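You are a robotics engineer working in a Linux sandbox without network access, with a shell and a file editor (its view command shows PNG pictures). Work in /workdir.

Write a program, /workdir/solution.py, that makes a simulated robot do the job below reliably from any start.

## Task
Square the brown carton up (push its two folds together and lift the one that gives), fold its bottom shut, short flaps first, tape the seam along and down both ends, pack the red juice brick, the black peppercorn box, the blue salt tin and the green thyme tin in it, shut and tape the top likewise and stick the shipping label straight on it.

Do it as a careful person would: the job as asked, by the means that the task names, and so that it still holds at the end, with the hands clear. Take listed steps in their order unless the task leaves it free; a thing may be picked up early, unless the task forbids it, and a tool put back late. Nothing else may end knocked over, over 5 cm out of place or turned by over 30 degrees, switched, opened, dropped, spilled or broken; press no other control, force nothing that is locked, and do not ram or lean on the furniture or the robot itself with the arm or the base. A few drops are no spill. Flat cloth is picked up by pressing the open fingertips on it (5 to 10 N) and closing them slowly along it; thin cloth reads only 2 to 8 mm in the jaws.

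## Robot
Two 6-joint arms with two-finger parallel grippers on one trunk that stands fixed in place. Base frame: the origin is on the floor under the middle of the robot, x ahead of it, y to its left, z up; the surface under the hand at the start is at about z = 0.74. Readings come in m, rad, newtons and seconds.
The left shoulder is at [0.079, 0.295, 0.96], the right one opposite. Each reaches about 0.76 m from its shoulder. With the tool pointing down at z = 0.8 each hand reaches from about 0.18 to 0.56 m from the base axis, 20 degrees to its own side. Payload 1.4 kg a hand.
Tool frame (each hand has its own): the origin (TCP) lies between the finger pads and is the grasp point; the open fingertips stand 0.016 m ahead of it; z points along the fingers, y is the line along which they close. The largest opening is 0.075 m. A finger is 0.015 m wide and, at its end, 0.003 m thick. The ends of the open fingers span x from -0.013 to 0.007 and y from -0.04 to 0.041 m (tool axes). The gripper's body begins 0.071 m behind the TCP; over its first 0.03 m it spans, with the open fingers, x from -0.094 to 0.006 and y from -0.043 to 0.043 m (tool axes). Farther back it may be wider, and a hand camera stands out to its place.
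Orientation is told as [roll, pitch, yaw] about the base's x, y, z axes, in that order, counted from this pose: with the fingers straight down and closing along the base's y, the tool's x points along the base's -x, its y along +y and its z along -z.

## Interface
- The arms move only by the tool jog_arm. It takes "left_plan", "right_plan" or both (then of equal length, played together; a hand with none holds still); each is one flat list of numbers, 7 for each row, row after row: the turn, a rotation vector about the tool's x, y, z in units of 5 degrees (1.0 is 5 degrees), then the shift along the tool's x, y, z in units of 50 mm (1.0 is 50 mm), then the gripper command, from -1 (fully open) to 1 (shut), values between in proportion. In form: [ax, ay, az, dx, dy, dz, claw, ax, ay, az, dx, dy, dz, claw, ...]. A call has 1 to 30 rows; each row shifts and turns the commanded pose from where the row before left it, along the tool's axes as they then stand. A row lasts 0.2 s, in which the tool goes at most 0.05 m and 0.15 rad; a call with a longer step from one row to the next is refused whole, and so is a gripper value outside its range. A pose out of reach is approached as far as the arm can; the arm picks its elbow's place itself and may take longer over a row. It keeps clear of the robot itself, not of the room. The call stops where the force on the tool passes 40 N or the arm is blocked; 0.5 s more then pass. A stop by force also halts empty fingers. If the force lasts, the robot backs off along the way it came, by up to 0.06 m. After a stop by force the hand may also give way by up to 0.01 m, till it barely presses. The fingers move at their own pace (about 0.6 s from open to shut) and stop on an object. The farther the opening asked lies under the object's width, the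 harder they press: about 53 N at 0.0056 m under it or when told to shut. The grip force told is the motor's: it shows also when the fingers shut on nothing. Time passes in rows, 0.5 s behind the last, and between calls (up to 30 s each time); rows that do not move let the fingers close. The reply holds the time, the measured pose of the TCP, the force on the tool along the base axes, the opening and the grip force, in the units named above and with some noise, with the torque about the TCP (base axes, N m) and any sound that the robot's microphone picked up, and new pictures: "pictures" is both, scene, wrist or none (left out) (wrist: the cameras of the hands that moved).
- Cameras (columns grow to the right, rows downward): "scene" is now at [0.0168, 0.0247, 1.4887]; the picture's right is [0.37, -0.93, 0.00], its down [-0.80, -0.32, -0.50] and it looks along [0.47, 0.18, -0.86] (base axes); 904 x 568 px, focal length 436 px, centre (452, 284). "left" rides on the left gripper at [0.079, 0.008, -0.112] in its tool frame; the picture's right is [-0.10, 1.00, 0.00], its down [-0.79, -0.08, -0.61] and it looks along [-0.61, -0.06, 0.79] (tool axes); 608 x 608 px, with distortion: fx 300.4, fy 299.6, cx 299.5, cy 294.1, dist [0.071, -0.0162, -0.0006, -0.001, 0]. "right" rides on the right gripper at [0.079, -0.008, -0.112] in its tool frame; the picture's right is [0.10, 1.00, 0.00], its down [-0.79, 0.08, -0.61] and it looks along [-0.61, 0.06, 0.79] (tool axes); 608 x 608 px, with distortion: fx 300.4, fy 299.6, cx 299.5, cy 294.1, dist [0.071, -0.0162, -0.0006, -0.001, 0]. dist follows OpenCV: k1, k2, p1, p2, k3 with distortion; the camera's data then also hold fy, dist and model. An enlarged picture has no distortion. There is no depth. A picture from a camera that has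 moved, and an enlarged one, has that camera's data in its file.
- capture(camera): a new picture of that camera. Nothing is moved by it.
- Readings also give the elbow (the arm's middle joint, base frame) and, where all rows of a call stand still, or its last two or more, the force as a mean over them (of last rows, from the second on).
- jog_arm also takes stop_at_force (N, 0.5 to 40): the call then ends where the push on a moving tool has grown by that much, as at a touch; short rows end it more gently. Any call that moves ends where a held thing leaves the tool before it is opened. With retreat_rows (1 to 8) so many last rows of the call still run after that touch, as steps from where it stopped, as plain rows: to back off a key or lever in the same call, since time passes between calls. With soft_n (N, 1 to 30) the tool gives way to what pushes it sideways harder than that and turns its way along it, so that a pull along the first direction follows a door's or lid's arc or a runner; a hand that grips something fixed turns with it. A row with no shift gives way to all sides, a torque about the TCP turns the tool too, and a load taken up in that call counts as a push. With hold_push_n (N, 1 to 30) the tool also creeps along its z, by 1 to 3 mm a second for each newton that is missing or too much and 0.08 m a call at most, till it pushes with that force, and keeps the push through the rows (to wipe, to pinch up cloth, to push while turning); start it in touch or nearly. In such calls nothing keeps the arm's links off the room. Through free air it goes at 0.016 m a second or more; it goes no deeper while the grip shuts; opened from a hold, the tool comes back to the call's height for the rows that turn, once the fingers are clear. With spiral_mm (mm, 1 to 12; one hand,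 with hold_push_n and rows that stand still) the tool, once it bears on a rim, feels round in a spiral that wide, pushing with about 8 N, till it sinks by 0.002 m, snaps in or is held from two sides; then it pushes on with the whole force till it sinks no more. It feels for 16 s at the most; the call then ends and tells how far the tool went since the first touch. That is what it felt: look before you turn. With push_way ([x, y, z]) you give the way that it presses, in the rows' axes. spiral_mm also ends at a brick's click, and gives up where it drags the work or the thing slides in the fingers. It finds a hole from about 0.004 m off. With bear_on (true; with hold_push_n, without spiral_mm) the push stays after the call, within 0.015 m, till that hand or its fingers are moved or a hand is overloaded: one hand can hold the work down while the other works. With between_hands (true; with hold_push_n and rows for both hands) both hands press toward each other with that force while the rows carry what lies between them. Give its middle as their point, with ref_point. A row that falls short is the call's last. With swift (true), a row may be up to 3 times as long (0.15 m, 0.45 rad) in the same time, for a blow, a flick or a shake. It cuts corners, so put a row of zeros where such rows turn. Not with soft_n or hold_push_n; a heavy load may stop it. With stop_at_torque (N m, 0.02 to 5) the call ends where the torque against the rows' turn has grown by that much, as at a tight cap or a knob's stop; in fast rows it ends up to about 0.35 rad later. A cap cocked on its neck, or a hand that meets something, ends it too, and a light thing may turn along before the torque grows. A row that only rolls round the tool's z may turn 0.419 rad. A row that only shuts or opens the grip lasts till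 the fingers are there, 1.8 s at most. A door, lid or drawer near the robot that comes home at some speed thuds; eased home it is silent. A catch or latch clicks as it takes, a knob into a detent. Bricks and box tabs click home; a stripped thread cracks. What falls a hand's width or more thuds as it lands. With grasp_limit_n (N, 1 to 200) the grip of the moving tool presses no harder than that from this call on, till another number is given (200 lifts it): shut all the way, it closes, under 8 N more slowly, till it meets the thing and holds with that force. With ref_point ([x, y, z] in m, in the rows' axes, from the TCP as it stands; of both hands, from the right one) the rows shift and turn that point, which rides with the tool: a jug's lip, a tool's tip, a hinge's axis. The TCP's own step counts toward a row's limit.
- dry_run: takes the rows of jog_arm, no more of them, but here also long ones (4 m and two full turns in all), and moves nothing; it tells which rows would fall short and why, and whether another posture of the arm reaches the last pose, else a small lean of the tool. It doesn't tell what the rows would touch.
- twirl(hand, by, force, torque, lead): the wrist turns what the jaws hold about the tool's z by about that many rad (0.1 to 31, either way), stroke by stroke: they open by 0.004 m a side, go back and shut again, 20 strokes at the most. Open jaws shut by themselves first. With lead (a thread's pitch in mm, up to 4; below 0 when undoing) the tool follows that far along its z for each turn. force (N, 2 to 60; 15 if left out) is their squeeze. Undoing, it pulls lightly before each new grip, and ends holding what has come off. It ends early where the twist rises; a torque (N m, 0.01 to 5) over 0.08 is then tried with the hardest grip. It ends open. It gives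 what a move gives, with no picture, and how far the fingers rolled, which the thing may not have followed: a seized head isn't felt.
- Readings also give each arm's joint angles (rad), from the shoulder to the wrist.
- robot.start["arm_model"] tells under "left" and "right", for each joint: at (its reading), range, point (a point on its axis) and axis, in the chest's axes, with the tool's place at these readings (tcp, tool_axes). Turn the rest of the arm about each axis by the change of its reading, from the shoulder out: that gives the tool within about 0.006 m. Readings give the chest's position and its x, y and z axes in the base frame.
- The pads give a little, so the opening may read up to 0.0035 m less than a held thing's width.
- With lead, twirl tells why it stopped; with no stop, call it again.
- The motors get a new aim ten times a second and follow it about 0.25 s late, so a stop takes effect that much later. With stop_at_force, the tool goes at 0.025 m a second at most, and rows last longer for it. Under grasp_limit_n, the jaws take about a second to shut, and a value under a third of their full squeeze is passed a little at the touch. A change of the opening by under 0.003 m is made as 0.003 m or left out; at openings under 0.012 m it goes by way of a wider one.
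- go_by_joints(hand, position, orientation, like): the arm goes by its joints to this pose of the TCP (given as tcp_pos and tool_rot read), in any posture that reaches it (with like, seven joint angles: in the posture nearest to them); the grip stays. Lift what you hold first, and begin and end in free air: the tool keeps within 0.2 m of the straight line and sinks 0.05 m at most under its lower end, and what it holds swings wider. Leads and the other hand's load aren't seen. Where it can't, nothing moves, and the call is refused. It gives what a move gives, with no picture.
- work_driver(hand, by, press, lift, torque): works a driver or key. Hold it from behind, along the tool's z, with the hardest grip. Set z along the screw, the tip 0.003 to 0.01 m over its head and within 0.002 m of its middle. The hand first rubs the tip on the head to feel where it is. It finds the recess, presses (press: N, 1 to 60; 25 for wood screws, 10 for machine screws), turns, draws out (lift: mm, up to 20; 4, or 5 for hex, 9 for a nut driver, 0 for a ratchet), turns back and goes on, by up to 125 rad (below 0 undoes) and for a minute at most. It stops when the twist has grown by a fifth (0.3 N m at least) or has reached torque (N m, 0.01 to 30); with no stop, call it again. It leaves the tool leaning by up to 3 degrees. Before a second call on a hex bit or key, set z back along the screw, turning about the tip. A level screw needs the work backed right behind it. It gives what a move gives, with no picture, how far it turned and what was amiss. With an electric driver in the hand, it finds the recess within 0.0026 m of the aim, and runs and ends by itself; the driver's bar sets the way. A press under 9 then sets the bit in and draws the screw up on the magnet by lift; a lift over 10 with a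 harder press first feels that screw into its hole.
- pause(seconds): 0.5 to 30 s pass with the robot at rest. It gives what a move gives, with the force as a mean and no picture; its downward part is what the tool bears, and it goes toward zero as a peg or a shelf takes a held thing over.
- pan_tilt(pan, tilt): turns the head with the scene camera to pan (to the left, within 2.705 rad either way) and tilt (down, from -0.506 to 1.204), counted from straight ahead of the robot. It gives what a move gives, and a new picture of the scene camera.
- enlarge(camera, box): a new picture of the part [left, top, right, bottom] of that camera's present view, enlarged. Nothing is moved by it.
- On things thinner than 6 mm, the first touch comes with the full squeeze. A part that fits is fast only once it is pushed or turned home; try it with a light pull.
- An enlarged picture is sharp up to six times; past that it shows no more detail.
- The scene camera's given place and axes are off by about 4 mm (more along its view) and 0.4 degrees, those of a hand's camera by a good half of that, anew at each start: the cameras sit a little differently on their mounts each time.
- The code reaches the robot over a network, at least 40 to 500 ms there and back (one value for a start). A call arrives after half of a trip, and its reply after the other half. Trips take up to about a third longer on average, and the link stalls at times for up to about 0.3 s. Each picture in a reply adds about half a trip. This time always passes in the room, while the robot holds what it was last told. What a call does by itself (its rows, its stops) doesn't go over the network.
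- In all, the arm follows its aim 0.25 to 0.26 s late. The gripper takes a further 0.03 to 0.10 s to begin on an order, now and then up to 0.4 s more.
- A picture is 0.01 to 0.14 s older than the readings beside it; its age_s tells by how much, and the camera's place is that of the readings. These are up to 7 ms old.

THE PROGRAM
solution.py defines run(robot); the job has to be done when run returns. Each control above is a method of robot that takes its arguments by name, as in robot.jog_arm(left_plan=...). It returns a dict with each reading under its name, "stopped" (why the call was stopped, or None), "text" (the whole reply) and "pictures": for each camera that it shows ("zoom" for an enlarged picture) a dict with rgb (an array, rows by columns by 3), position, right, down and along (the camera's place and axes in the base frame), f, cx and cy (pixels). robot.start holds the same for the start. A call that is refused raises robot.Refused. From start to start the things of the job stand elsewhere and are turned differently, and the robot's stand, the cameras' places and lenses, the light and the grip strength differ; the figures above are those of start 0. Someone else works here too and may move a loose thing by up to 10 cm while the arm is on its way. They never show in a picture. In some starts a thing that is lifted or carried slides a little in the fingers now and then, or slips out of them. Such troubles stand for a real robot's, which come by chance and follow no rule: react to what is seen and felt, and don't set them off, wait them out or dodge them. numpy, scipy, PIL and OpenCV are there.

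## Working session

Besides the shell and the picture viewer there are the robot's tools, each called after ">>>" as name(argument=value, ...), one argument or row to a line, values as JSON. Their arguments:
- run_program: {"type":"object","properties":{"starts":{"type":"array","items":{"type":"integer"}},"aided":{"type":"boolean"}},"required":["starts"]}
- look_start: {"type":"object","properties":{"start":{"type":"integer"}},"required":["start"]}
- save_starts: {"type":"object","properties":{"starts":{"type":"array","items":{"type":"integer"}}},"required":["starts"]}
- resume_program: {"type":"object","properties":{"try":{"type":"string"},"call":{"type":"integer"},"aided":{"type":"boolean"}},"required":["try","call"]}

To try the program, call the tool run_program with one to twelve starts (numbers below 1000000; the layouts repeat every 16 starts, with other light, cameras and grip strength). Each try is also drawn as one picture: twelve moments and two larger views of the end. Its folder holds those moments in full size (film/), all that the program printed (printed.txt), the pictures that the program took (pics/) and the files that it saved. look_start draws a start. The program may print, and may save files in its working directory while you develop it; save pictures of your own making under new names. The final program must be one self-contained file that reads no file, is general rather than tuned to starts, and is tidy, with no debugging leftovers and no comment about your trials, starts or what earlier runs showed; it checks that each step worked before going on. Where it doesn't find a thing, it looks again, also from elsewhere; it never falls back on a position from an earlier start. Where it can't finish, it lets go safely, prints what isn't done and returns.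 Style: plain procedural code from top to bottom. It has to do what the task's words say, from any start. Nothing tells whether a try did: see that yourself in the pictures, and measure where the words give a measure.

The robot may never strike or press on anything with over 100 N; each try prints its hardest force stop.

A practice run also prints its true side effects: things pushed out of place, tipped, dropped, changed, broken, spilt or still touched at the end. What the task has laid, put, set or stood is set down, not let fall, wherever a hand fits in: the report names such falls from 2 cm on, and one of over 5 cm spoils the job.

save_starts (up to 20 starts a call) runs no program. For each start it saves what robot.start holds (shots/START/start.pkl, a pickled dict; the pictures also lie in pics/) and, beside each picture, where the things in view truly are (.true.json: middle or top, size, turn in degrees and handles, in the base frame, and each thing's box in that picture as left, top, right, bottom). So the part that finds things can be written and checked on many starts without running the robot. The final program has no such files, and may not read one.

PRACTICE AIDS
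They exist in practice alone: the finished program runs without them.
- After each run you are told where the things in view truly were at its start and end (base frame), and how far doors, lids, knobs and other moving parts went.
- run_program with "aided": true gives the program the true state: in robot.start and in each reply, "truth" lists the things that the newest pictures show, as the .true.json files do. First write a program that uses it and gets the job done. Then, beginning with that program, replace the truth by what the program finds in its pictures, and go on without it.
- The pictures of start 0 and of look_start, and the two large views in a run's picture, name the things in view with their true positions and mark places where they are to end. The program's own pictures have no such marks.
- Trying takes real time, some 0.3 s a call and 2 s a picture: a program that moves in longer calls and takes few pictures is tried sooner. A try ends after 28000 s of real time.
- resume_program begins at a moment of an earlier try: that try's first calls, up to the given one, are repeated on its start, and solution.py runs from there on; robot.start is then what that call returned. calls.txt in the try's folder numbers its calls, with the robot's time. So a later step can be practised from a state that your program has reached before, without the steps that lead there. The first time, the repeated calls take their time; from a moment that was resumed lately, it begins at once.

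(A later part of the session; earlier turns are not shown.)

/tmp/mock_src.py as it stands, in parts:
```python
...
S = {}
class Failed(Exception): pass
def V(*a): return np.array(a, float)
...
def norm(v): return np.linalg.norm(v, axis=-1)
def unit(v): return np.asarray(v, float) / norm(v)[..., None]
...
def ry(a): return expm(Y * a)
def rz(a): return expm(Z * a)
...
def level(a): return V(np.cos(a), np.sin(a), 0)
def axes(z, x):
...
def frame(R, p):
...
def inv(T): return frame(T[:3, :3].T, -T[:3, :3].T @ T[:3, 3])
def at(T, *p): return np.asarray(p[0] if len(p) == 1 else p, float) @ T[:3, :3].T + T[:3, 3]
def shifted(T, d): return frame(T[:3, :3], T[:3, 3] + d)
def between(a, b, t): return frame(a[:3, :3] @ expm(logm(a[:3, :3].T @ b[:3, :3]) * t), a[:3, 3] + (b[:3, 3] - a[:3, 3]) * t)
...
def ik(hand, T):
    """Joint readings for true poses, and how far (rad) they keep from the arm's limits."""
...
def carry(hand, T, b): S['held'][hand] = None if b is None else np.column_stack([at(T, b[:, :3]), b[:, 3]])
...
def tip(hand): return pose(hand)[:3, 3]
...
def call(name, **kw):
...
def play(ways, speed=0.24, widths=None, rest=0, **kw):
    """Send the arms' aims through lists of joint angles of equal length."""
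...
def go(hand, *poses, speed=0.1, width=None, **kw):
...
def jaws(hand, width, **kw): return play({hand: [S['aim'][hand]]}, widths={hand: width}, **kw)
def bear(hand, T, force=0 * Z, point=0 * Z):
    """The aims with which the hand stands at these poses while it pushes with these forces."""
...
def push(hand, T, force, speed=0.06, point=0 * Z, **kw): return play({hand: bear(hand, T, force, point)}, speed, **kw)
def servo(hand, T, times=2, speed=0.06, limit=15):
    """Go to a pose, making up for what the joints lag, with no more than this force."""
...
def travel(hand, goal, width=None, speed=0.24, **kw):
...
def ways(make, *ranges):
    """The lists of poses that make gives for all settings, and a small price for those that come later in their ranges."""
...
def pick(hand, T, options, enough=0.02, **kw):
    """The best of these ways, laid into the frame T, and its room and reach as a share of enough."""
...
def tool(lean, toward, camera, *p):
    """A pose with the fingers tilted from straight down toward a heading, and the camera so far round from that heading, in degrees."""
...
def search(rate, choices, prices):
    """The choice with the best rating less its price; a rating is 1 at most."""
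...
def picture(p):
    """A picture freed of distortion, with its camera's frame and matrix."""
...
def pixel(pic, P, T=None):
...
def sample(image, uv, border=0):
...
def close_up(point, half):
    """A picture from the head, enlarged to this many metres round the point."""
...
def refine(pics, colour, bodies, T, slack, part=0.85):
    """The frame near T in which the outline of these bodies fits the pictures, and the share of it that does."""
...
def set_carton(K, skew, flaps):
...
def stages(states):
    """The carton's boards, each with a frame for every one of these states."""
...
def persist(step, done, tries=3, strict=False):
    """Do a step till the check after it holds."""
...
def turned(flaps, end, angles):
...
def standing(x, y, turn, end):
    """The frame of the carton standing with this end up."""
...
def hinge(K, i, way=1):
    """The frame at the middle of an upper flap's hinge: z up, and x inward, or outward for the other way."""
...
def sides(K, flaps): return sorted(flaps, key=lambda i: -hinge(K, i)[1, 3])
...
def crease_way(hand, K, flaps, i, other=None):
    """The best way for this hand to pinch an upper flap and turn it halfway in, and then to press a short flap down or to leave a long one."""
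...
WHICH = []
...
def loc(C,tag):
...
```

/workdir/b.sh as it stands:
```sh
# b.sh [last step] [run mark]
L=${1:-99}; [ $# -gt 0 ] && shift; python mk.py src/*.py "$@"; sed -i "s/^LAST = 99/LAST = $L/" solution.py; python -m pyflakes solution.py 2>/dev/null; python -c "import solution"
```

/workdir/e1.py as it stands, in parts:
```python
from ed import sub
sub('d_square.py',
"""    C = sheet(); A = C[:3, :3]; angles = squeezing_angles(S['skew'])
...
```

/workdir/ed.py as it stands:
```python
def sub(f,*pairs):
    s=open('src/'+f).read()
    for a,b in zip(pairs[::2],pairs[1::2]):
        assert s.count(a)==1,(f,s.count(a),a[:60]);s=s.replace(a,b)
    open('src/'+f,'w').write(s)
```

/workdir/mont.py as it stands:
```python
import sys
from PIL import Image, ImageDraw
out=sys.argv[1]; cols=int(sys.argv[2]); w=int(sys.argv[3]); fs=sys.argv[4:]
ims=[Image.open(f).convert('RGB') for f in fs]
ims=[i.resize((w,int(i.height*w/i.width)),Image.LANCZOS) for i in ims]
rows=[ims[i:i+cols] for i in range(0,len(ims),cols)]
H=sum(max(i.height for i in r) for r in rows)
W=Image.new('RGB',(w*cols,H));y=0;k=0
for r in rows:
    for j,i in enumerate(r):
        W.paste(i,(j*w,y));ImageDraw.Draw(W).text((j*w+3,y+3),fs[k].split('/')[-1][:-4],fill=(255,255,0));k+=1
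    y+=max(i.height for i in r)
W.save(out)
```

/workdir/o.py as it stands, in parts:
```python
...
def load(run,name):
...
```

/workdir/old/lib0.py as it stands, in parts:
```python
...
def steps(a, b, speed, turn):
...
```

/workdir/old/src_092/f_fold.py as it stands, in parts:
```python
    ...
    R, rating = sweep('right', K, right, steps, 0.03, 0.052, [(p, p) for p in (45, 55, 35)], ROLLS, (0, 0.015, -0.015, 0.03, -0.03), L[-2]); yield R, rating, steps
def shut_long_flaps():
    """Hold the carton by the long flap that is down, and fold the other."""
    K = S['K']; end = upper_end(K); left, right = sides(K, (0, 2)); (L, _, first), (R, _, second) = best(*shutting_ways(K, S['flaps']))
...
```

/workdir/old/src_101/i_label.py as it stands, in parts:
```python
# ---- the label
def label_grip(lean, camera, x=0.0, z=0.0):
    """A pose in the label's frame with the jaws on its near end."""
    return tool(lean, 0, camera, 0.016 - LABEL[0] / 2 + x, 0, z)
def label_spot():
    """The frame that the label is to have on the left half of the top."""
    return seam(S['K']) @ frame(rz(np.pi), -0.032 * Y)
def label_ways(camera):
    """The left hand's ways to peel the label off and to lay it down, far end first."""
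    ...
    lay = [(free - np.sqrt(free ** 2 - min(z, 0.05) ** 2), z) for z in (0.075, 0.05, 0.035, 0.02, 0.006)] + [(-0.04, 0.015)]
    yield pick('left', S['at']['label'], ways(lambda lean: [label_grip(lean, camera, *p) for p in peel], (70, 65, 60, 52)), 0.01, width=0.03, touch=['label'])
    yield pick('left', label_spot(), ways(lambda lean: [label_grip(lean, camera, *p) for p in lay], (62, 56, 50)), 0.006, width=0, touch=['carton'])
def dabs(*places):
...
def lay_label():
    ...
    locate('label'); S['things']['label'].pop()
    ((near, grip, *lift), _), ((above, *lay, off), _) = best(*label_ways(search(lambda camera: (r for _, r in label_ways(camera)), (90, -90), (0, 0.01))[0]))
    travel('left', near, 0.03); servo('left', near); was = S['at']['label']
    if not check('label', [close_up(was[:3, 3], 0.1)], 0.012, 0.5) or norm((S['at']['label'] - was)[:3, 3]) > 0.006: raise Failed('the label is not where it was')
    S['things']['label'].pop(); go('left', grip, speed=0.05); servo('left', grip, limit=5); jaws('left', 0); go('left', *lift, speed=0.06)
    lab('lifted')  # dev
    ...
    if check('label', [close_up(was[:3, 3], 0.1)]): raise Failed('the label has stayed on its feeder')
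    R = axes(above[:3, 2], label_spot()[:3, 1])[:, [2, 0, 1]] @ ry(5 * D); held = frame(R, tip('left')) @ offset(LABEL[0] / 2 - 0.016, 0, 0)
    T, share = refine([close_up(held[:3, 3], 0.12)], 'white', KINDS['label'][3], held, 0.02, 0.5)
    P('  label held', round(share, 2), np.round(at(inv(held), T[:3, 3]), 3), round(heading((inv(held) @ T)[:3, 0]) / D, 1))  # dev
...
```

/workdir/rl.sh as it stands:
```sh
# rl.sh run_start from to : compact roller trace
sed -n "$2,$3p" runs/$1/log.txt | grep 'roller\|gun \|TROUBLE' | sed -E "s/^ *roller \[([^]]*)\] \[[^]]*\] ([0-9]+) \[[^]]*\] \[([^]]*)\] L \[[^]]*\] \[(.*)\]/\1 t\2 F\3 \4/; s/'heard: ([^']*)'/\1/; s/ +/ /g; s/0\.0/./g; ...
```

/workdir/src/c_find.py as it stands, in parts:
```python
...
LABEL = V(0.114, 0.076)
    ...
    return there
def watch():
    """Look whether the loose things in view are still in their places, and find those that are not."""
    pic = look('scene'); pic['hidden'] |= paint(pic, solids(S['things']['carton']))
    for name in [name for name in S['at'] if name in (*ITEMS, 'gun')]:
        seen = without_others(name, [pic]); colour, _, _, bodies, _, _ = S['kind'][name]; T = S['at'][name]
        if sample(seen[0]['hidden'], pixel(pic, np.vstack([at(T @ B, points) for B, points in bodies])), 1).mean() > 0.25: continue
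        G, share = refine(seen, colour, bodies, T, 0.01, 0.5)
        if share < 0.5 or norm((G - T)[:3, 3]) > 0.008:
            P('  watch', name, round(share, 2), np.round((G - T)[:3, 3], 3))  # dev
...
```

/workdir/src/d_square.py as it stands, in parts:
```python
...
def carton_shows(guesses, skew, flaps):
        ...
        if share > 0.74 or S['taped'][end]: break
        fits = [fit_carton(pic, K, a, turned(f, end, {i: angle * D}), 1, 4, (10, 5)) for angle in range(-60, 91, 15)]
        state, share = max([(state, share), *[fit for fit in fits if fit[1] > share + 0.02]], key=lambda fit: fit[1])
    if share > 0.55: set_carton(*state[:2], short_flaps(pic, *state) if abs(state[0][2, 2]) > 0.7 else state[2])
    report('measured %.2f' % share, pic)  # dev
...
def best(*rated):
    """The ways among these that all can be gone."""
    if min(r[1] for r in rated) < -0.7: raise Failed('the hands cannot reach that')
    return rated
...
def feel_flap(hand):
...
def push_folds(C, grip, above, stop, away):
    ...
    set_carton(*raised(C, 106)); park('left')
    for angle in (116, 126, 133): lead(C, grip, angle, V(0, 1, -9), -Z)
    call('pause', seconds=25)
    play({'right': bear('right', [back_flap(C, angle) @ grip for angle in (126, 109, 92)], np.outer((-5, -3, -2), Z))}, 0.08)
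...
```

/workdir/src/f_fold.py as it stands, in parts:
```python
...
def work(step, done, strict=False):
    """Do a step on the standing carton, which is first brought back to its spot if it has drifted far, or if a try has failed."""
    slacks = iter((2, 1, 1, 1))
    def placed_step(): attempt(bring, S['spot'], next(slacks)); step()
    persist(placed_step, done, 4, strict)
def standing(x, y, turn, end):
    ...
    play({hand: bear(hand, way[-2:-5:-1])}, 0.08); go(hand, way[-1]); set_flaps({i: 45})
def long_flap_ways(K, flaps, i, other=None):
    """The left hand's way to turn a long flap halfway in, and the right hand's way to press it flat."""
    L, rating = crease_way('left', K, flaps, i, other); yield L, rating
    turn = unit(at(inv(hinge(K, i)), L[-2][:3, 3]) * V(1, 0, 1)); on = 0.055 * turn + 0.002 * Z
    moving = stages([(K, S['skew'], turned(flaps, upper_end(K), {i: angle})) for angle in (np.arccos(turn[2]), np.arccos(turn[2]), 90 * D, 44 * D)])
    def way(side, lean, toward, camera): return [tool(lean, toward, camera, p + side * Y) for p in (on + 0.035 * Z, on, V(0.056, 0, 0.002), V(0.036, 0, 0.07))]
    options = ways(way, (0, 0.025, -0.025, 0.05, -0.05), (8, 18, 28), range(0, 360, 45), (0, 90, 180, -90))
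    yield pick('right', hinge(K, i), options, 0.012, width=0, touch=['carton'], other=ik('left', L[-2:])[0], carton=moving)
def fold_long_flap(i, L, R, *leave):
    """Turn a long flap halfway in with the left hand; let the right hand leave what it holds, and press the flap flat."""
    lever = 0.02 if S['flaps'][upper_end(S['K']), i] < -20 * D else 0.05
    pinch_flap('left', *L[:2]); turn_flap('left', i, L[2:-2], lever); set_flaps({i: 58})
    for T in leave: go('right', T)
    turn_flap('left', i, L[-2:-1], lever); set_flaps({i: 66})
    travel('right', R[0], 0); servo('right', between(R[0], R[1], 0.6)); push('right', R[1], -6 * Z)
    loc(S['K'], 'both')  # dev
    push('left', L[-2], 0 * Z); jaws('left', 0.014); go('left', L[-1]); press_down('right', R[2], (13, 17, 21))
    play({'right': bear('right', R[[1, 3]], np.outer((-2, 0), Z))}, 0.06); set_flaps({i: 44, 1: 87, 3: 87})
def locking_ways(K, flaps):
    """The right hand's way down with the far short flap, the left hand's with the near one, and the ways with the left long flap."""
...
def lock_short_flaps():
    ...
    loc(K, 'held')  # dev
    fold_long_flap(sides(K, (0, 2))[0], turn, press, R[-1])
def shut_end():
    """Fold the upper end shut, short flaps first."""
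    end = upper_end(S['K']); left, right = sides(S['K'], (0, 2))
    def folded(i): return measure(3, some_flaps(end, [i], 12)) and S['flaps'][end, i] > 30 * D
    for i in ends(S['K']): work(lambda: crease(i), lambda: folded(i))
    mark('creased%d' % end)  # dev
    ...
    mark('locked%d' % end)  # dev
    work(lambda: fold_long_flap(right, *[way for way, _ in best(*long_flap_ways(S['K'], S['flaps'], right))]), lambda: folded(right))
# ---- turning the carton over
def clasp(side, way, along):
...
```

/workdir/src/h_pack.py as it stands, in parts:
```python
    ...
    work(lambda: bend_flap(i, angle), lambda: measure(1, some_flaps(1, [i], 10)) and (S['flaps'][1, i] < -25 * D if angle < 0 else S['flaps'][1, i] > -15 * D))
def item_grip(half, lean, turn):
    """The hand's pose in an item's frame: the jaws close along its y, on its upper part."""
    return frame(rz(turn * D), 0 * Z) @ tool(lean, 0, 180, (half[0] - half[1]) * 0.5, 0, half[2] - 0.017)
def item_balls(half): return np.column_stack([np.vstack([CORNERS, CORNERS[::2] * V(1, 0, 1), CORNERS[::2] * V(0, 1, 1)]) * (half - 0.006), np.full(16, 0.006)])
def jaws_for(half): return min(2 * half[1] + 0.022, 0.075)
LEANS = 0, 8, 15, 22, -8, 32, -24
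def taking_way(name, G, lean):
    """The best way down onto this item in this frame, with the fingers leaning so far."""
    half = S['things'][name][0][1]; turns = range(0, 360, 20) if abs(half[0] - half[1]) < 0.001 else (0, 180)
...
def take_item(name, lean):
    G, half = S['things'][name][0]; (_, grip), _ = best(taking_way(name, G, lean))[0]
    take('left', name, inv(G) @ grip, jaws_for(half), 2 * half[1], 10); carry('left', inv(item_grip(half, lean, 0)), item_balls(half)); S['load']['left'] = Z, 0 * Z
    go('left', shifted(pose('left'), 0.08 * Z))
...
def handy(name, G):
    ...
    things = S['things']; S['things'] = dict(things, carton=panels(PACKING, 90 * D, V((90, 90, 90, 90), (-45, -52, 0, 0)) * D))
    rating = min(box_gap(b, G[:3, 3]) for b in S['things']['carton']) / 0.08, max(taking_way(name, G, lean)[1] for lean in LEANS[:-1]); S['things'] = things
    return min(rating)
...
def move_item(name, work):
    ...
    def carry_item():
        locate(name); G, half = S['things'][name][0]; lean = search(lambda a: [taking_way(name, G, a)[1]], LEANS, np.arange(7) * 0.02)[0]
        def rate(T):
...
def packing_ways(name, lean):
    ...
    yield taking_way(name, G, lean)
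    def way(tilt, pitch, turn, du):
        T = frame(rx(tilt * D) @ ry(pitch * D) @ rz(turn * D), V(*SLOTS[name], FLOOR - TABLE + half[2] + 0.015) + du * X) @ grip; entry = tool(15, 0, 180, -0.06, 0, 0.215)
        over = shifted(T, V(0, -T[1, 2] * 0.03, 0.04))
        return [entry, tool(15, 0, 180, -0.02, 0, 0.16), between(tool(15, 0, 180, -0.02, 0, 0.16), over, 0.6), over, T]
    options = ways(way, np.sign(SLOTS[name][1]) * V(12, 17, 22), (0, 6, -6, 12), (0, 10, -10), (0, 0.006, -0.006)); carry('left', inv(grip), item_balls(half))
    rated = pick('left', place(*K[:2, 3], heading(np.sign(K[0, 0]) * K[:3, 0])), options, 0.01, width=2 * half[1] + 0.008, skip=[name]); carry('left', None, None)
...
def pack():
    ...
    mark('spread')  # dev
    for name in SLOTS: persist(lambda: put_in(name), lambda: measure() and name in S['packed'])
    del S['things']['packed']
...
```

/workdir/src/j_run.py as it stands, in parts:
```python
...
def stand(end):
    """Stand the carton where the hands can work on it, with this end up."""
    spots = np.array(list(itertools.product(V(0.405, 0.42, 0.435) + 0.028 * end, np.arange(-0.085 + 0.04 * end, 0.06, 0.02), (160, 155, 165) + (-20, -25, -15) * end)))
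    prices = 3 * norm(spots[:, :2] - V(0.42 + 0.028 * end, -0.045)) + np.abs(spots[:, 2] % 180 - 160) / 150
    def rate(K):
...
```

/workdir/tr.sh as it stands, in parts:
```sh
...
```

```bash
cd /workdir; cat > t_.py <<'E'
from o import *
load('101_start32','locked1'); S['quiet']=True
fl=S['flaps'].copy(); fl[1,0]=0
for x,y,t in ((0.42,-0.045,160),(0.429,-0.038,153),(0.45,-0.045,160),(0.42,-0.02,165),(0.47,-0.03,150)):
  K=standing(x,y,t*D-np.pi,1); left,i=sides(K,(0,2)); flat=turned(fl,1,{left:90*D,1:90*D,3:90*D})
  L,r=crease_way('left',K,flat,i); k=WHICH[-1]
  S['quiet']=False; print(x,y,t,round(r,2),end=' '); crease_way('left',K,flat,i)
  moving=stages([(K,S['skew'],f) for f in (fl,fl,flat,turned(flat,1,{i:66*D}),turned(fl,1,{i:66*D}))])
  on=0.055*V(np.sin(44*D),0,np.cos(44*D))+0.002*Z
  def way(side,lean,toward,camera): return [tool(lean,toward,camera,p+side*Y) for p in (on+0.035*Z,on,V(0.045,0,0.002),V(0.045,0,0.002),V(0.03,0,0.08))]
  pick('right',hinge(K,left),ways(way,(0,0.03,-0.03,0.06,-0.06),(8,18,28),range(0,360,45),(0,90,180,-90)),0.012,width=0,touch=['carton'],other=ik('left',L)[0],carton=moving); S['quiet']=True
E
python t_.py | cut -c1-200; sed -n 508,560p runs/101_start35/log.txt | grep -v '^#\|^     ' | sed 's/ [lr]w:9[0-9]//g' | cut -c1-140 | grep -v '^  chose.*{}$' | head -34
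```

```text
0.42 -0.045 160 1.0   chose left [-50, 0.078, 90, 1] 0.012 {}
  chose right [0.06, 28, 180, 90] 0.0073 {'carton': ((0.007), 3)}
0.429 -0.038 153 1.0   chose left [-50, 0.088, 90, 0] 0.012 {}
  chose right [0.03, 8, 135, 90] 0.0115 {'carton': ((0.012), 3)}
0.45 -0.045 160 1.0   chose left [-50, 0.088, 90, 0] 0.012 {}
  chose right [0.06, 28, 180, 90] 0.0073 {'carton': ((0.007), 3)}
0.42 -0.02 165 1.0   chose left [-40, 0.088, 90, 1] 0.012 {}
  chose right [0.06, 28, 180, 90] -0.0119 {'carton': ((0.007), 3), 'arm': ((-0.012), 4)}
0.47 -0.03 150 1.0   chose left [-60, 0.088, 90, 0] 0.012 {}
  chose right [0, 8, 135, 90] 0.0099 {'reach': ((0.1), 4, [0.6, 0.9, 0.6, 1.4, -0.0, 1.9]), 'carton': ((0.012), 3)}
   T press ([0.39, -0.107, 0.869], -24.0, 90) bbf:90 lbf:90 lw:88 rbf:90 rw:88
  shares [0.7 0.6]
  == measured 0.90 front wall err [-1. -1. -1.] K [ 0.424 -0.039  0.868] long axis 156.3 skew 87.4 [[90, 90, 45, 90], [1, 0, 2, 0]]
   T  ([0.391, -0.107, 0.869], -24.0, 90) lbf:84 rbf:89
MARK locked0 310
STEP placed_step 310 509
TROUBLE the flap is not in the hand
  shares [0.92 0.92]
  == measured 0.92 front wall err [-1. -1. -1.] K [ 0.424 -0.039  0.868] long axis 156.3 skew 87.3 [[85, 90, 45, 90], [1, 0, 2, 0]]
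   T  ([0.391, -0.107, 0.869], -24.0, 90) lbf:84 rbf:89
MARK s5 321
BEGIN taping the bottom 321 526
STEP placed_step 321 526
  chose left [0.02, -0.036, 20, 90, 0] 0.0073 {'reach': ((0.07), 0, [-0.5, 0.7, 0.9, 1.5, -0.3, -1.7]), 'arm': ((0.011), 0)}
  at gun 0.89 [ 0.559 -0.465  0.769] 8 err [1 2 0] 0.8
  chose right [] -1.0434 {'reach': ((-0.43), 1, [-0.5, 0.8, 1.6, 0.5, 0.1, 2.5])}
  search 1 price 0.05
  gun spot [ 0.261 -0.474] 17 1 ready 1.0
STEP carry_gun 322 526
  search 1 price 0.02
  at gun 0.61 [ 0.565 -0.468  0.769] 8 err [ 7 -1  0] 0.7
   gun lifted off (array([-8., -0.,  2.]), -1, 1) F [-3.8  0.4  3.2] o 0.0218
```

```bash
cd /workdir; ls runs/101_start35/fit_30[0-9].jpg runs/101_start35/fit_31[0-9].jpg; python mont.py v/a.jpg 1 700 runs/101_start35/fit_309.jpg
```

```text
runs/101_start35/fit_309.jpgls: cannot access 'runs/101_start35/fit_31[0-9].jpg': No such file or directory
```

View /workdir/v/a.jpg

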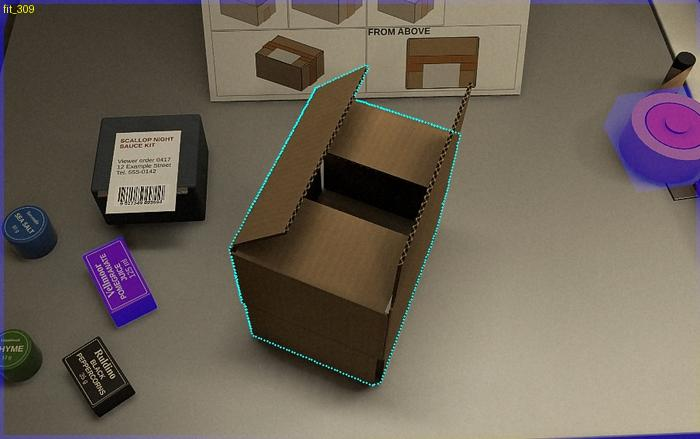

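```bash
cd /workdir; cat > e_.py <<'E'
from ed import sub
sub('d_square.py', """        fits = [fit_carton(pic, K, a, turned(f, end, {i: angle * D}), 1, 4, (10, 5)) for angle in range(-60, 91, 15)]
        state, share = max([(state, share), *[fit for fit in fits if fit[1] > share + 0.02]], key=lambda fit: fit[1])
""", """        fits = [fit_carton(pic, K, a, turned(f, end, {i: angle * D}), 1, 4, (10, 5)) for angle in range(-60, 91 if i % 2 else 46, 15)]
        state, share = max([(state, share), *[fit for fit in fits if fit[1] > share + 0.02]], key=lambda fit: fit[1] + 0.3 * rim_shows(pic, panels(*fit[0]), 4 + 4 * end + i))
""", """    if min(r[1] for r in rated) < -0.7: raise""", """    if min(r[1] for r in rated) < S.pop('least', -0.7): raise""")
sub('f_fold.py', """    slacks = iter((2, 1, 1, 1))
    def placed_step(): attempt(bring, S['spot'], next(slacks)); step()
""", """    tries = iter(((2, 0), (0.6, -0.7), (1, -0.7), (1, -0.7)))
    def placed_step():
        slack, least = next(tries); attempt(bring, S['spot'], slack); S['least'] = least; step()
""", """def long_flap_ways(K, flaps, i, other=None):
    \"\"\"The left hand's way to turn a long flap halfway in, and the right hand's way to press it flat.\"\"\"
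    L, rating = crease_way('left', K, flaps, i, other); yield L, rating
    turn = unit(at(inv(hinge(K, i)), L[-2][:3, 3]) * V(1, 0, 1)); on = 0.055 * turn + 0.002 * Z
    moving = stages([(K, S['skew'], turned(flaps, upper_end(K), {i: angle})) for angle in (np.arccos(turn[2]), np.arccos(turn[2]), 90 * D, 44 * D)])
    def way(side, lean, toward, camera): return [tool(lean, toward, camera, p + side * Y) for p in (on + 0.035 * Z, on, V(0.056, 0, 0.002), V(0.036, 0, 0.07))]
    options = ways(way, (0, 0.025, -0.025, 0.05, -0.05), (8, 18, 28), range(0, 360, 45), (0, 90, 180, -90))
    yield pick('right', hinge(K, i), options, 0.012, width=0, touch=['carton'], other=ik('left', L[-2:])[0], carton=moving)
def fold_long_flap(i, L, R, *leave):
    \"\"\"Turn a long flap halfway in with the left hand; let the right hand leave what it holds, and press the flap flat.\"\"\"
    lever = 0.02 if S['flaps'][upper_end(S['K']), i] < -20 * D else 0.05
    pinch_flap('left', *L[:2]); turn_flap('left', i, L[2:-2], lever); set_flaps({i: 58})
    for T in leave: go('right', T)
    turn_flap('left', i, L[-2:-1], lever); set_flaps({i: 66})
    travel('right', R[0], 0); servo('right', between(R[0], R[1], 0.6)); push('right', R[1], -6 * Z)
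    loc(S['K'], 'both')  # dev
    push('left', L[-2], 0 * Z); jaws('left', 0.014); go('left', L[-1]); press_down('right', R[2], (13, 17, 21))
    play({'right': bear('right', R[[1, 3]], np.outer((-2, 0), Z))}, 0.06); set_flaps({i: 44, 1: 87, 3: 87})
""", """def pressing_way(K, i, r, steps, L):
    \"\"\"The right hand's way over a long flap, onto it at r from its hinge, down with it and off it, through five states of the flaps and clear of these poses of the left hand.\"\"\"
    angle = steps[0][upper_end(K), i]; on, flat = r * V(np.sin(angle), 0, np.cos(angle)) + 0.002 * Z, V(r, 0, 0.002)
    def way(side, lean, toward, camera): return [tool(lean, toward, camera, p + side * Y) for p in (on + 0.035 * Z, on, flat, flat, V(r - 0.02, 0, 0.07))]
    options = ways(way, (0, 0.025, -0.025, 0.05, -0.05), (8, 18, 28), range(0, 360, 45), (0, 90, 180, -90))
    return pick('right', hinge(K, i), options, 0.012, width=0, touch=['carton'], other=ik('left', L)[0], carton=stages([(K, S['skew'], f) for f in steps]))
def long_flap_ways(K, flaps, i, other=None):
    \"\"\"The left hand's way to turn a long flap halfway in, and the right hand's ways to press it flat and, before that, to hold the opposite one down if it is folded.\"\"\"
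    end = upper_end(K); k = (i + 2) % 4; now, opposite = flaps[end, [i, k]] / D
    L, rating = crease_way('left', K, turned(flaps, end, {k: 80 * D} if opposite > 30 else {}), i, other); yield L, rating
    last = np.arccos(unit(at(inv(hinge(K, i)), L[-2][:3, 3]) * V(1, 0, 1))[2]) / D
    yield pressing_way(K, i, 0.056, states(flaps, end, [i], [last], [last], [90], [90], [44]), L[-2:])
    if opposite > 30: yield pressing_way(K, k, 0.046, states(flaps, end, (i, k), (now, opposite), (now, opposite), (now, 90), (last, 90), (last, 60)), L[1:-1:2])
def press_on(R, force):
    travel('right', R[0], 0); servo('right', between(R[0], R[1], 0.6)); push('right', R[1], -force * Z)
def press_off(R): play({'right': bear('right', R[[1, -1]], np.outer((-2, 0), Z))}, 0.06)
def fold_long_flap(i, L, R, opposite=None, leave=None):
    \"\"\"Turn a long flap halfway in with the left hand; let the right hand leave the flaps that it holds, and press this one flat.\"\"\"
    lever = 0.02 if S['flaps'][upper_end(S['K']), i] < -20 * D else 0.05; pinch_flap('left', *L[:2])
    if opposite is not None: press_on(opposite, 1); push('right', between(*opposite[1:3], 0.6), -5 * Z); press_down('right', opposite[2], (9, 12))
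    turn_flap('left', i, L[2:-2], lever); set_flaps({i: 58})
    if leave is not None: go('right', leave)
    turn_flap('left', i, L[-2:-1], lever); set_flaps({i: 66})
    if opposite is not None: press_off(opposite)
    press_on(R, 6)
    loc(S['K'], 'both')  # dev
    push('left', L[-2], 0 * Z); jaws('left', 0.014); go('left', L[-1]); press_down('right', R[2], (13, 17, 21)); press_off(R); set_flaps({i: 44, 1: 87, 3: 87})
""", "turn, press, R[-1])", "turn, press, leave=R[-1])",
"""def shut_end():
    \"\"\"Fold the upper end shut, short flaps first.\"\"\"
    end = upper_end(S['K']); left, right = sides(S['K'], (0, 2))
    def folded(i): return measure(3, some_flaps(end, [i], 12)) and S['flaps'][end, i] > 30 * D
""", """def folded(i, least=30):
    end = upper_end(S['K'])
    return measure(3, some_flaps(end, [i], 12)) and S['flaps'][end, i] > least * D
def shut_long_flaps():
    \"\"\"Fold each long flap that still stands too steep to be caught for taping.\"\"\"
    for i in sides(S['K'], (0, 2)):
        if S['flaps'][upper_end(S['K']), i] < 36 * D: work(lambda: fold_long_flap(i, *[way for way, _ in best(*long_flap_ways(S['K'], S['flaps'], i))]), lambda: folded(i, 36))
def shut_end():
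    \"\"\"Fold the upper end shut, short flaps first.\"\"\"
    end = upper_end(S['K']); left = sides(S['K'], (0, 2))[0]
""", """    work(lambda: fold_long_flap(right, *[way for way, _ in best(*long_flap_ways(S['K'], S['flaps'], right))]), lambda: folded(right))
""", """    shut_long_flaps()
""")
sub('f_fold.py', "    L, rating = crease_way('left', K, turned(flaps, end, {k: 80 * D} if opposite > 30", "    L, rating = crease_way('left', K, turned(flaps, end, {k: 80 * D} if opposite > 20", "if opposite > 30: yield", "if opposite > 20: yield")
sub('j_run.py', "V(0.405, 0.42, 0.435) + 0.028 * end", "V(0.405, 0.42, 0.435) + 0.015 * end", "V(0.42 + 0.028 * end, -0.045))", "V(0.42 + 0.015 * end, -0.045))")
E
python e_.py; sh b.sh
for s in 33 35 39; do n=$(grep -n 'walls do not give' runs/101_start$s/log.txt | head -1 | cut -d: -f1); echo == $s; head -$n runs/101_start$s/log.txt | grep -v '^#' | tail -9 | head -8 | sed 's/ [bfrl][bt]f:-*[0-9]*//g' | paste - - | sed 's/  */ /g' | cut -c1-170 | sed -n '1p;4p'; done
```

```text
== 33
 T lead 133 2 ([0.507, -0.098, 0.744], -82.0, 1) lw:135 rw:135	 l [-0.125 0.472 0.397] [-0.7 0.5 0.8] r [-0.059 0.049 0.172] [ 2. 4.3 -15.1]
 T lead 133 8 ([0.507, -0.098, 0.744], -82.0, 1) lw:135 rw:135	 l [-0.125 0.472 0.397] [-0.6 0.4 0.8] r [-0.06 0.049 0.171] [ 1.7 4.3 -20.7]
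== 35
 T lead 133 2 ([0.515, -0.128, 0.746], -92.0, 2) lw:135	 l [-0.293 0.438 0.488] [-0.5 -1. -0.2] r [-0.055 0.055 0.179] [ 1.8 5.4 -15.2]
 T lead 133 8 ([0.515, -0.128, 0.746], -92.0, 2) lw:135	 l [-0.293 0.438 0.488] [-0.5 -1. -0.2] r [-0.055 0.055 0.177] [ 1.7 5.2 -20. ]
== 39
 T lead 133 2 ([0.506, -0.129, 0.745], -86.0, 2) lw:135 rw:135	 l [-0.244 0.476 0.5 ] [-1.7 1.4 0.1] r [-0.057 0.049 0.173] [ 1.1 3.4 -15.3]
 T lead 133 8 ([0.506, -0.128, 0.745], -86.0, 2) lw:135 rw:135	 l [-0.244 0.476 0.5 ] [-1.6 1.4 0. ] r [-0.057 0.048 0.172] [ 1.2 3.4 -21.1]
```

```bash
cd /workdir; cat > e_.py <<'E'
from ed import sub
sub('d_square.py', "    for angle in (116, 126, 133): lead(C, grip, angle, V(0, 1, -9), -Z)\n    call(", "    for angle in (116, 126): lead(C, grip, angle, V(0, 1, -9), -Z)\n    attempt(lead, C, grip, 133, V(0, 1, -9), -Z); feel_flap('right'); call(")
E
python e_.py; sed -n 1040,1080p runs/101_start39/log.txt | grep -v '^#\|^   T\|shares' | cut -c1-170 | tail -12; echo; sed -n 1240,1269p runs/101_start45/log.txt | grep -v '^#\|^   T\|shares' | cut -c1-150 | uniq | tail -14
```

```text
  chose left [0] -0.0065 {'table': ((-0.006), 1), 'plate': ((0.002), 0), 'self': ((-0.001), 1)}
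  chose left [np.float64(12.0), -6, 0, -0.006] -0.0028 {'reach': ((0.08), 1, [-0.7, 1.0, 0.6, 1.4, 0.1, -0.4]), 'carton': ((-0.003), 4)}
  chose left [180] -0.0294 {'plate': ((-0.029), 0), 'self': ((-0.029), 1)}
  chose left [np.float64(12.0), -6, 10, -0.006] -1.0644 {'reach': ((-0.64), 3, [-0.7, 1.4, 0.2, 1.9, 0.1, -0.5]), 'table': ((0.01), 4), 'carton': ((-0.015), 4)}
STEP carry_item 594 968
  at red 0.82 [0.23  0.374 0.758] 65 err [-2 -2  0] -0.4
  search -0.81 price 0.10
  search 1 price 0.12
  chose left [0] 0.008 {}
  item red juice brick [0.23  0.374] [0.301 0.306] 32
  chose left [0] -0.0065 {'table': ((-0.006), 1), 'plate': ((0.002), 0), 'self': ((-0.001), 1)}
TROUBLE the hands cannot reach that

  chose left [np.float64(-22.0), -6, 0, 0] -1.0002 {'reach': ((-0.0), 1, [-0.7, 1.2, 0.2, 1.5, 0.1, -0.5]), 'carton': ((-0.0), 3), 'packed': ((0.001),
  chose left [0] 0.008 {}
  chose left [np.float64(-12.0), -6, 0, 0] -1.0002 {'reach': ((-0.0), 1, [-0.7, 1.2, 0.2, 1.5, 0.1, -0.5]), 'carton': ((0.0), 4), 'packed': ((0.007), 
  chose left [0] 0.008 {}
  chose left [np.float64(-12.0), 0, 0, 0] -1.0002 {'reach': ((-0.0), 1, [-0.7, 1.2, 0.2, 1.5, 0.1, -0.5]), 'carton': ((0.0), 4), 'packed': ((0.007), 4
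  chose left [0] 0.008 {}
  chose left [np.float64(-22.0), -6, 10, -0.006] -1.0512 {'reach': ((-0.51), 3, [-0.6, 1.4, 0.2, 1.4, -0.4, -0.5]), 'carton': ((-0.008), 4), 'packed':
  chose left [0] 0.008 {}
  chose left [np.float64(-12.0), 0, 0, 0] -1.0002 {'reach': ((-0.0), 1, [-0.7, 1.2, 0.2, 1.5, 0.1, -0.5]), 'carton': ((-0.017), 4), 'packed': ((0.007)
  chose left [240] 0.008 {}
  chose left [np.float64(-22.0), -6, 10, -0.006] -1.1138 {'reach': ((-1.14), 3, [-0.6, 1.4, 0.2, 1.7, -0.5, -0.4]), 'carton': ((-0.015), 4), 'packed':
  chose left [0] 0.008 {}
  chose left [np.float64(-22.0), -6, 0, 0] -1.0002 {'reach': ((-0.0), 1, [-0.7, 1.2, 0.2, 1.5, 0.1, -0.5]), 'carton': ((-0.0), 3), 'packed': ((0.001),
TROUBLE the hands cannot reach that
```

```bash
cd /workdir; cat > t_.py <<'E'
from o import *
load('101_start39','spread')
n='red juice brick'
print({k:np.round(S['at'][k][:2,3],2) for k in ITEMS}, S['K'][:2,3])
set_thing(n,frame(rz(65*D),(0.23,0.374,0.758)))
for lean in (-30,-16,-8,0,8,15,22,27): print(lean,end=' '); taking_way(n,S['things'][n][0][0],lean)
E
python t_.py | cut -c1-170; for s in 44 47; do awk '/BEGIN sticking/{f=1} f' runs/101_start$s/log.txt | grep -v '^   T\|shares' | cut -c1-170 | head -9; done
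```

```text
{'red juice brick': array([0.3 , 0.32]), 'blue salt tin': array([0.32, 0.2 ]), 'green thyme tin': array([0.4 , 0.36]), 'black peppercorn box': array([0.52, 0.3 ])} [ 0.44
-30   chose left [180] -0.0317 {'plate': ((-0.032), 0), 'self': ((-0.031), 1)}
-16   chose left [180] -0.0265 {'plate': ((-0.015), 0), 'self': ((-0.026), 1)}
-8   chose left [180] -0.0229 {'reach': ((0.05), 1, [0.0, 0.0, 2.8, 0.3, 0.2, 2.0]), 'table': ((-0.013), 0), 'plate': ((-0.008), 0), 'self': ((-0.023), 1)}
0   chose left [0] -0.0626 {'table': ((-0.063), 1)}
8   chose left [0] -0.044 {'table': ((-0.044), 1)}
15   chose left [0] -0.0337 {'table': ((-0.034), 1), 'plate': ((0.007), 1)}
22   chose left [0] -0.0227 {'table': ((-0.023), 1), 'plate': ((0.002), 1), 'self': ((0.007), 1)}
27   chose left [0] -0.0145 {'table': ((-0.014), 1), 'plate': ((-0.002), 1), 'self': ((0.003), 1)}
BEGIN sticking the label on 780 1336
STEP lay_label 780 1336
  at label 1.00 [0.529 0.363 0.815] -25 err [-2 -1  0] 0.0
  search -9.03 price 0.01
  chose left [52] -0.0903 {'table': ((-0.09), 0)}
  chose left [62] 0.006 {}
TROUBLE the hands cannot reach that
#782 t=1337.9 l p=[0.3161 0.3723 1.1368] F=[-0.  0.  0.] o=0.0619
#783 t=1338.8 r p=[ 0.3042 -0.3775  1.1354] F=[ 0.5 -0.2 -0.8] o=0.0578
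BEGIN sticking the label on 785 1425
STEP lay_label 785 1425
  at label 1.00 [0.576 0.312 0.815] 17 err [-2  0  0] 0.3
  search 1 price 0.00
  chose left [70] 0.01 {}
  chose left [62] 0.006 {}
#787 t=1430.3 l p=[0.4965 0.2849 0.8172] F=[-1.1 -0.3  0.6] o=0.0296
#788 t=1431.3 l p=[0.4939 0.2865 0.8144] F=[-1.7 -0.5  1. ] o=0.0296
#789 t=1432.3 l p=[0.4939 0.2867 0.8155] F=[-1.8 -0.6  0.8] o=0.0296
```

```bash
cd /workdir; awk '/BEGIN sticking/{f=1} f' runs/101_start47/log.txt | grep 'at label' | cut -c1-100 | head -4; python mont.py v/a.jpg 1 600 runs/101_start47/fit_790_label.jpg
```

```text
  at label 1.00 [0.576 0.312 0.815] 17 err [-2  0  0] 0.3
  at label 0.00 [0.576 0.312 0.815] 17 err [-2  0  0] 0.3
  at label 1.00 [0.576 0.312 0.815] 17 err [-2  0  0] 0.3
  at label 0.00 [0.576 0.312 0.815] 17 err [-2  0  0] 0.3
```

View /workdir/v/a.jpg

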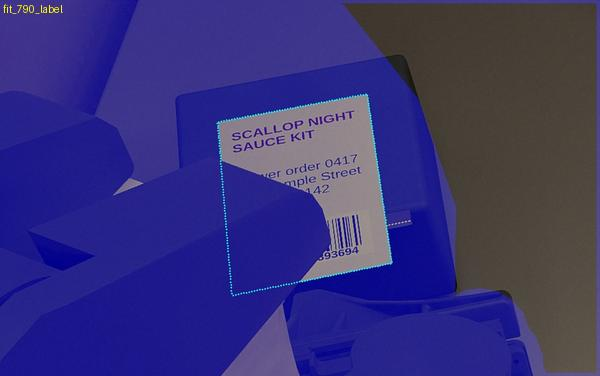

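```bash
cd /workdir; cat > e_.py <<'E'
from ed import sub
sub('c_find.py', """def watch():
""", """def in_view(name, pic):
    \"\"\"Whether little hides a thing's last place in this picture.\"\"\"
    return sample(without_others(name, [pic])[0]['hidden'], pixel(pic, np.vstack([at(S['at'][name] @ B, points) for B, points in S['kind'][name][3]])), 1).mean() <= 0.25
def watch():
""", """    for name in [name for name in S['at'] if name in (*ITEMS, 'gun')]:
        seen = without_others(name, [pic]); colour, _, _, bodies, _, _ = S['kind'][name]; T = S['at'][name]
        if sample(seen[0]['hidden'], pixel(pic, np.vstack([at(T @ B, points) for B, points in bodies])), 1).mean() > 0.25: continue
        G, share = refine(seen, colour, bodies, T, 0.01, 0.5)
""", """    for name in [name for name in S['at'] if name in (*ITEMS, 'gun') and in_view(name, pic)]:
        colour, _, _, bodies, _, _ = S['kind'][name]; T = S['at'][name]; G, share = refine(without_others(name, [pic]), colour, bodies, T, 0.01, 0.5)
""")
sub('i_label.py', """def label_grip(lean, camera, x=0.0, z=0.0):
    \"\"\"A pose in the label's frame with the jaws on its near end.\"\"\"
    return tool(lean, 0, camera, 0.016 - LABEL[0] / 2 + x, 0, z)
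""", """def label_grip(lean, slant, camera, x, z):
    \"\"\"A pose in the label's frame with the jaws on its near end, slanted to its length.\"\"\"
    return tool(lean, slant, camera, 0.016 - LABEL[0] / 2 + x, 0, z)
""", "def label_ways(camera):", "def label_ways(slant, camera):", "[label_grip(lean, camera, *p) for p in peel]", "[label_grip(lean, slant, camera, *p) for p in peel]",
"[label_grip(lean, camera, *p) for p in lay]", "[label_grip(lean, slant, camera, *p) for p in lay]",
"""    ((near, grip, *lift), _), ((above, *lay, off), _) = best(*label_ways(search(lambda camera: (r for _, r in label_ways(camera)), (90, -90), (0, 0.01))[0]))
""", """    grips = list(itertools.product(range(-45, 46, 5), (90, -90))); slant, camera = search(lambda how: (r for _, r in label_ways(*how)), grips, [abs(slant) / 60 for slant, _ in grips])[0]
    ((near, grip, *lift), _), ((above, *lay, off), _) = best(*label_ways(slant, camera))
""", """was = S['at']['label']
    if not check('label', [close_up(was[:3, 3], 0.1)], 0.012, 0.5) or norm((S['at']['label'] - was)[:3, 3]) > 0.006: raise Failed('the label is not where it was')
    S['things']['label'].pop(); go(""", """was = S['at']['label']; pic = close_up(was[:3, 3], 0.1)
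    if in_view('label', pic) and (not check('label', [pic], 0.012, 0.5) or norm((S['at']['label'] - was)[:3, 3]) > 0.006): raise Failed('the label is not where it was')
    del S['things']['label'][1:]; go(""",
"""    R = axes(above[:3, 2], label_spot()[:3, 1])[:, [2, 0, 1]] @ ry(5 * D); held = frame(R, tip('left')) @ offset(LABEL[0] / 2 - 0.016, 0, 0)
""", """    R = axes(above[:3, 2], label_spot()[:3, :3] @ level((90 + slant) * D))[:, [2, 0, 1]] @ ry(5 * D) @ rz(-slant * D); held = frame(R, tip('left')) @ offset(LABEL[0] / 2 - 0.016, 0, 0)
""")
s=open('src/h_pack.py').read()
s=s.replace("""def item_grip(half, lean, turn):
    \"\"\"The hand's pose in an item's frame: the jaws close along its y, on its upper part.\"\"\"
    return frame(rz(turn * D), 0 * Z) @ tool(lean, 0, 180, (half[0] - half[1]) * 0.5, 0, half[2] - 0.017)
""","""def item_grip(half, grasp, turn=0):
    \"\"\"The hand's pose in an item's frame: the jaws close along its y, on its upper part.\"\"\"
    lean, along, twist = grasp
    return frame(rz(turn * D), 0 * Z) @ tool(lean, twist, 180, (half[0] - half[1]) * along, 0, half[2] - 0.017)
""").replace("LEANS = 0, 8, 15, 22, -8, 32, -24\n","""# A grasp is the fingers' lean, their place along the item and their twist; the awkward ones only serve to move an item.
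GRASPS = [(lean, 0.5, 0) for lean in (0, 8, 15, 22, -8, 32)]
AWKWARD = [(lean, along, twist) for twist in (0, 14, -14) for along in (0.5, -1) for lean in (-24, 15, 28, 40)]
""").replace("item_grip(half, lean, 0)","item_grip(half, lean)").replace("lean, along, twist = grasp","LEAN_, along, twist = grasp").replace("tool(lean, twist","tool(LEAN_, twist").replace("[(lean, 0.5, 0) for lean in","[(LEAN_, 0.5, 0) for LEAN_ in").replace("[(lean, along, twist) for twist in (0, 14, -14) for along in (0.5, -1) for lean in","[(LEAN_, along, twist) for twist in (0, 14, -14) for along in (0.5, -1) for LEAN_ in").replace("fingers' lean,","fingers' LEAN_,")
s=s.replace("with the fingers leaning so far","by this grasp")
import re
s=re.sub(r'\blean\b','grasp',s).replace('LEAN_','lean').replace("LEANS[:-1]","GRASPS").replace("[1]], LEANS, np.arange(7) * 0.02)[0]","[1]], GRASPS + AWKWARD, np.arange(len(GRASPS + AWKWARD)) * 0.01)[0]").replace("LEANS, np.arange(7) * 0.02)","GRASPS, np.arange(len(GRASPS)) * 0.02)").replace("LEANS","GRASPS")
open('src/h_pack.py','w').write(s)
sub('h_pack.py', """    def way(tilt, pitch, turn, du):""", """    def way(tilt, pitch, turn, du, lean):""", """entry = tool(15, 0, 180, -0.06, 0, 0.215)
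        over = shifted(T, V(0, -T[1, 2] * 0.03, 0.04))
        return [entry, tool(15, 0, 180, -0.02, 0, 0.16), between(tool(15, 0, 180, -0.02, 0, 0.16), over, 0.6), over, T]
""", """entry, mouth = tool(lean, 0, 180, -0.06, 0, 0.215), tool(lean, 0, 180, -0.02, 0, 0.16)
        over = shifted(T, V(0, -T[1, 2] * 0.03, 0.04))
        return [entry, mouth, between(mouth, over, 0.6), over, T]
""", "(0, 0.006, -0.006)); carry(", "(0, 0.006, -0.006), (15, 25)); carry(",
"    for name in SLOTS: persist(lambda: put_in(name)", "    for name in SLOTS: work(lambda: put_in(name)")
E
python e_.py; sh b.sh; cat > t_.py <<'E'
from o import *
load('101_start39','spread'); S['quiet']=True
n='red juice brick'; set_thing(n,frame(rz(65*D),(0.23,0.374,0.758)))
print(search(lambda a: [taking_way(n, S['things'][n][0][0], a)[1]], GRASPS + AWKWARD, np.arange(30) * 0.01))
for x,y,t in ((0.42,-0.045,160),(0.435,-0.045,160),(0.45,-0.045,160),(0.45,-0.045,168),(0.435,-0.045,150),(0.42,-0.02,160)):
    set_carton(standing(x,y,t*D-np.pi,1),S['skew'],S['flaps']); print(x,y,t,[round(max(list(packing_ways(n,a))[1][1] for a in GRASPS[:4]),1) for n in SLOTS])
load('101_start44','s10'); S['things']['label'].pop()
for sl in (0,20,30,35,40,45):
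    print(sl,[[round(r,1) for _,r in label_ways(sl,c)] for c in (90,-90)])
E
python t_.py | sed 's/np.float64//g'
```

```text
((40, 0.5, 14), (0.9066180394944267))
0.42 -0.045 160 [(-0.0), (-0.2), (-0.3), (0.9)]
0.435 -0.045 160 [(-0.0), (-0.2), (-0.4), (0.7)]
0.45 -0.045 160 [(-0.0), (-0.2), (-0.7), (0.3)]
0.45 -0.045 168 [(-0.0), (-0.2), (-1.0), (0.6)]
0.435 -0.045 150 [(-0.0), (-0.2), (-0.3), (0.3)]
0.42 -0.02 160 [(-0.0), (-0.2), (0.2), (1.0)]
  chose left [70] -1.004 {'reach': ((-0.04), 0, [0.6, 0.7, 2.7, -1.2, -0.9, 2.1]), 'table': ((-0.071), 0)}
  chose left [62] 0.006 {}
  chose left [52] -0.0913 {'table': ((-0.091), 0)}
  chose left [62] 0.006 {}
0 [[(-100.4), (1.0)], [(-9.1), (1.0)]]
  chose left [52] -0.0332 {'table': ((-0.033), 0)}
  chose left [62] 0.006 {}
  chose left [65] -0.0366 {'table': ((-0.037), 0)}
  chose left [62] 0.0037 {'reach': ((0.04), 5, [-0.9, 0.3, 2.6, -0.6, 0.7, -2.0])}
20 [[(-3.3), (1.0)], [(-3.7), (0.6)]]
  chose left [65] -0.0128 {'table': ((-0.013), 0)}
  chose left [62] 0.006 {}
  chose left [60] -0.0072 {'table': ((-0.007), 0)}
  chose left [62] -1.021 {'reach': ((-0.21), 5, [-1.0, 0.3, 2.4, -0.4, 0.9, -2.3])}
30 [[(-1.3), (1.0)], [(-0.7), (-170.2)]]
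  chose left [65] -0.001 {'table': ((-0.001), 0)}
  chose left [62] 0.006 {}
  chose left [60] 0.0002 {'table': ((0.0), 0)}
  chose left [62] -1.0363 {'reach': ((-0.36), 5, [-1.0, 0.3, 2.4, -0.2, 0.9, -2.4])}
35 [[(-0.1), (1.0)], [(0.0), (-172.7)]]
  chose left [65] 0.01 {}
  chose left [62] 0.006 {}
  chose left [60] 0.0068 {'table': ((0.007), 0)}
  chose left [62] -1.0537 {'reach': ((-0.54), 5, [-1.0, 0.4, 2.3, 0.0, 1.0, -2.6])}
40 [[(1.0), (1.0)], [(0.7), (-175.6)]]
  chose left [65] 0.01 {}
  chose left [62] 0.006 {}
  chose left [65] 0.01 {}
  chose left [50] -1.0714 {'reach': ((-0.71), 5, [-1.0, 0.4, 2.1, 0.4, 0.8, -2.8])}
45 [[(1.0), (1.0)], [(1.0), (-178.6)]]
```

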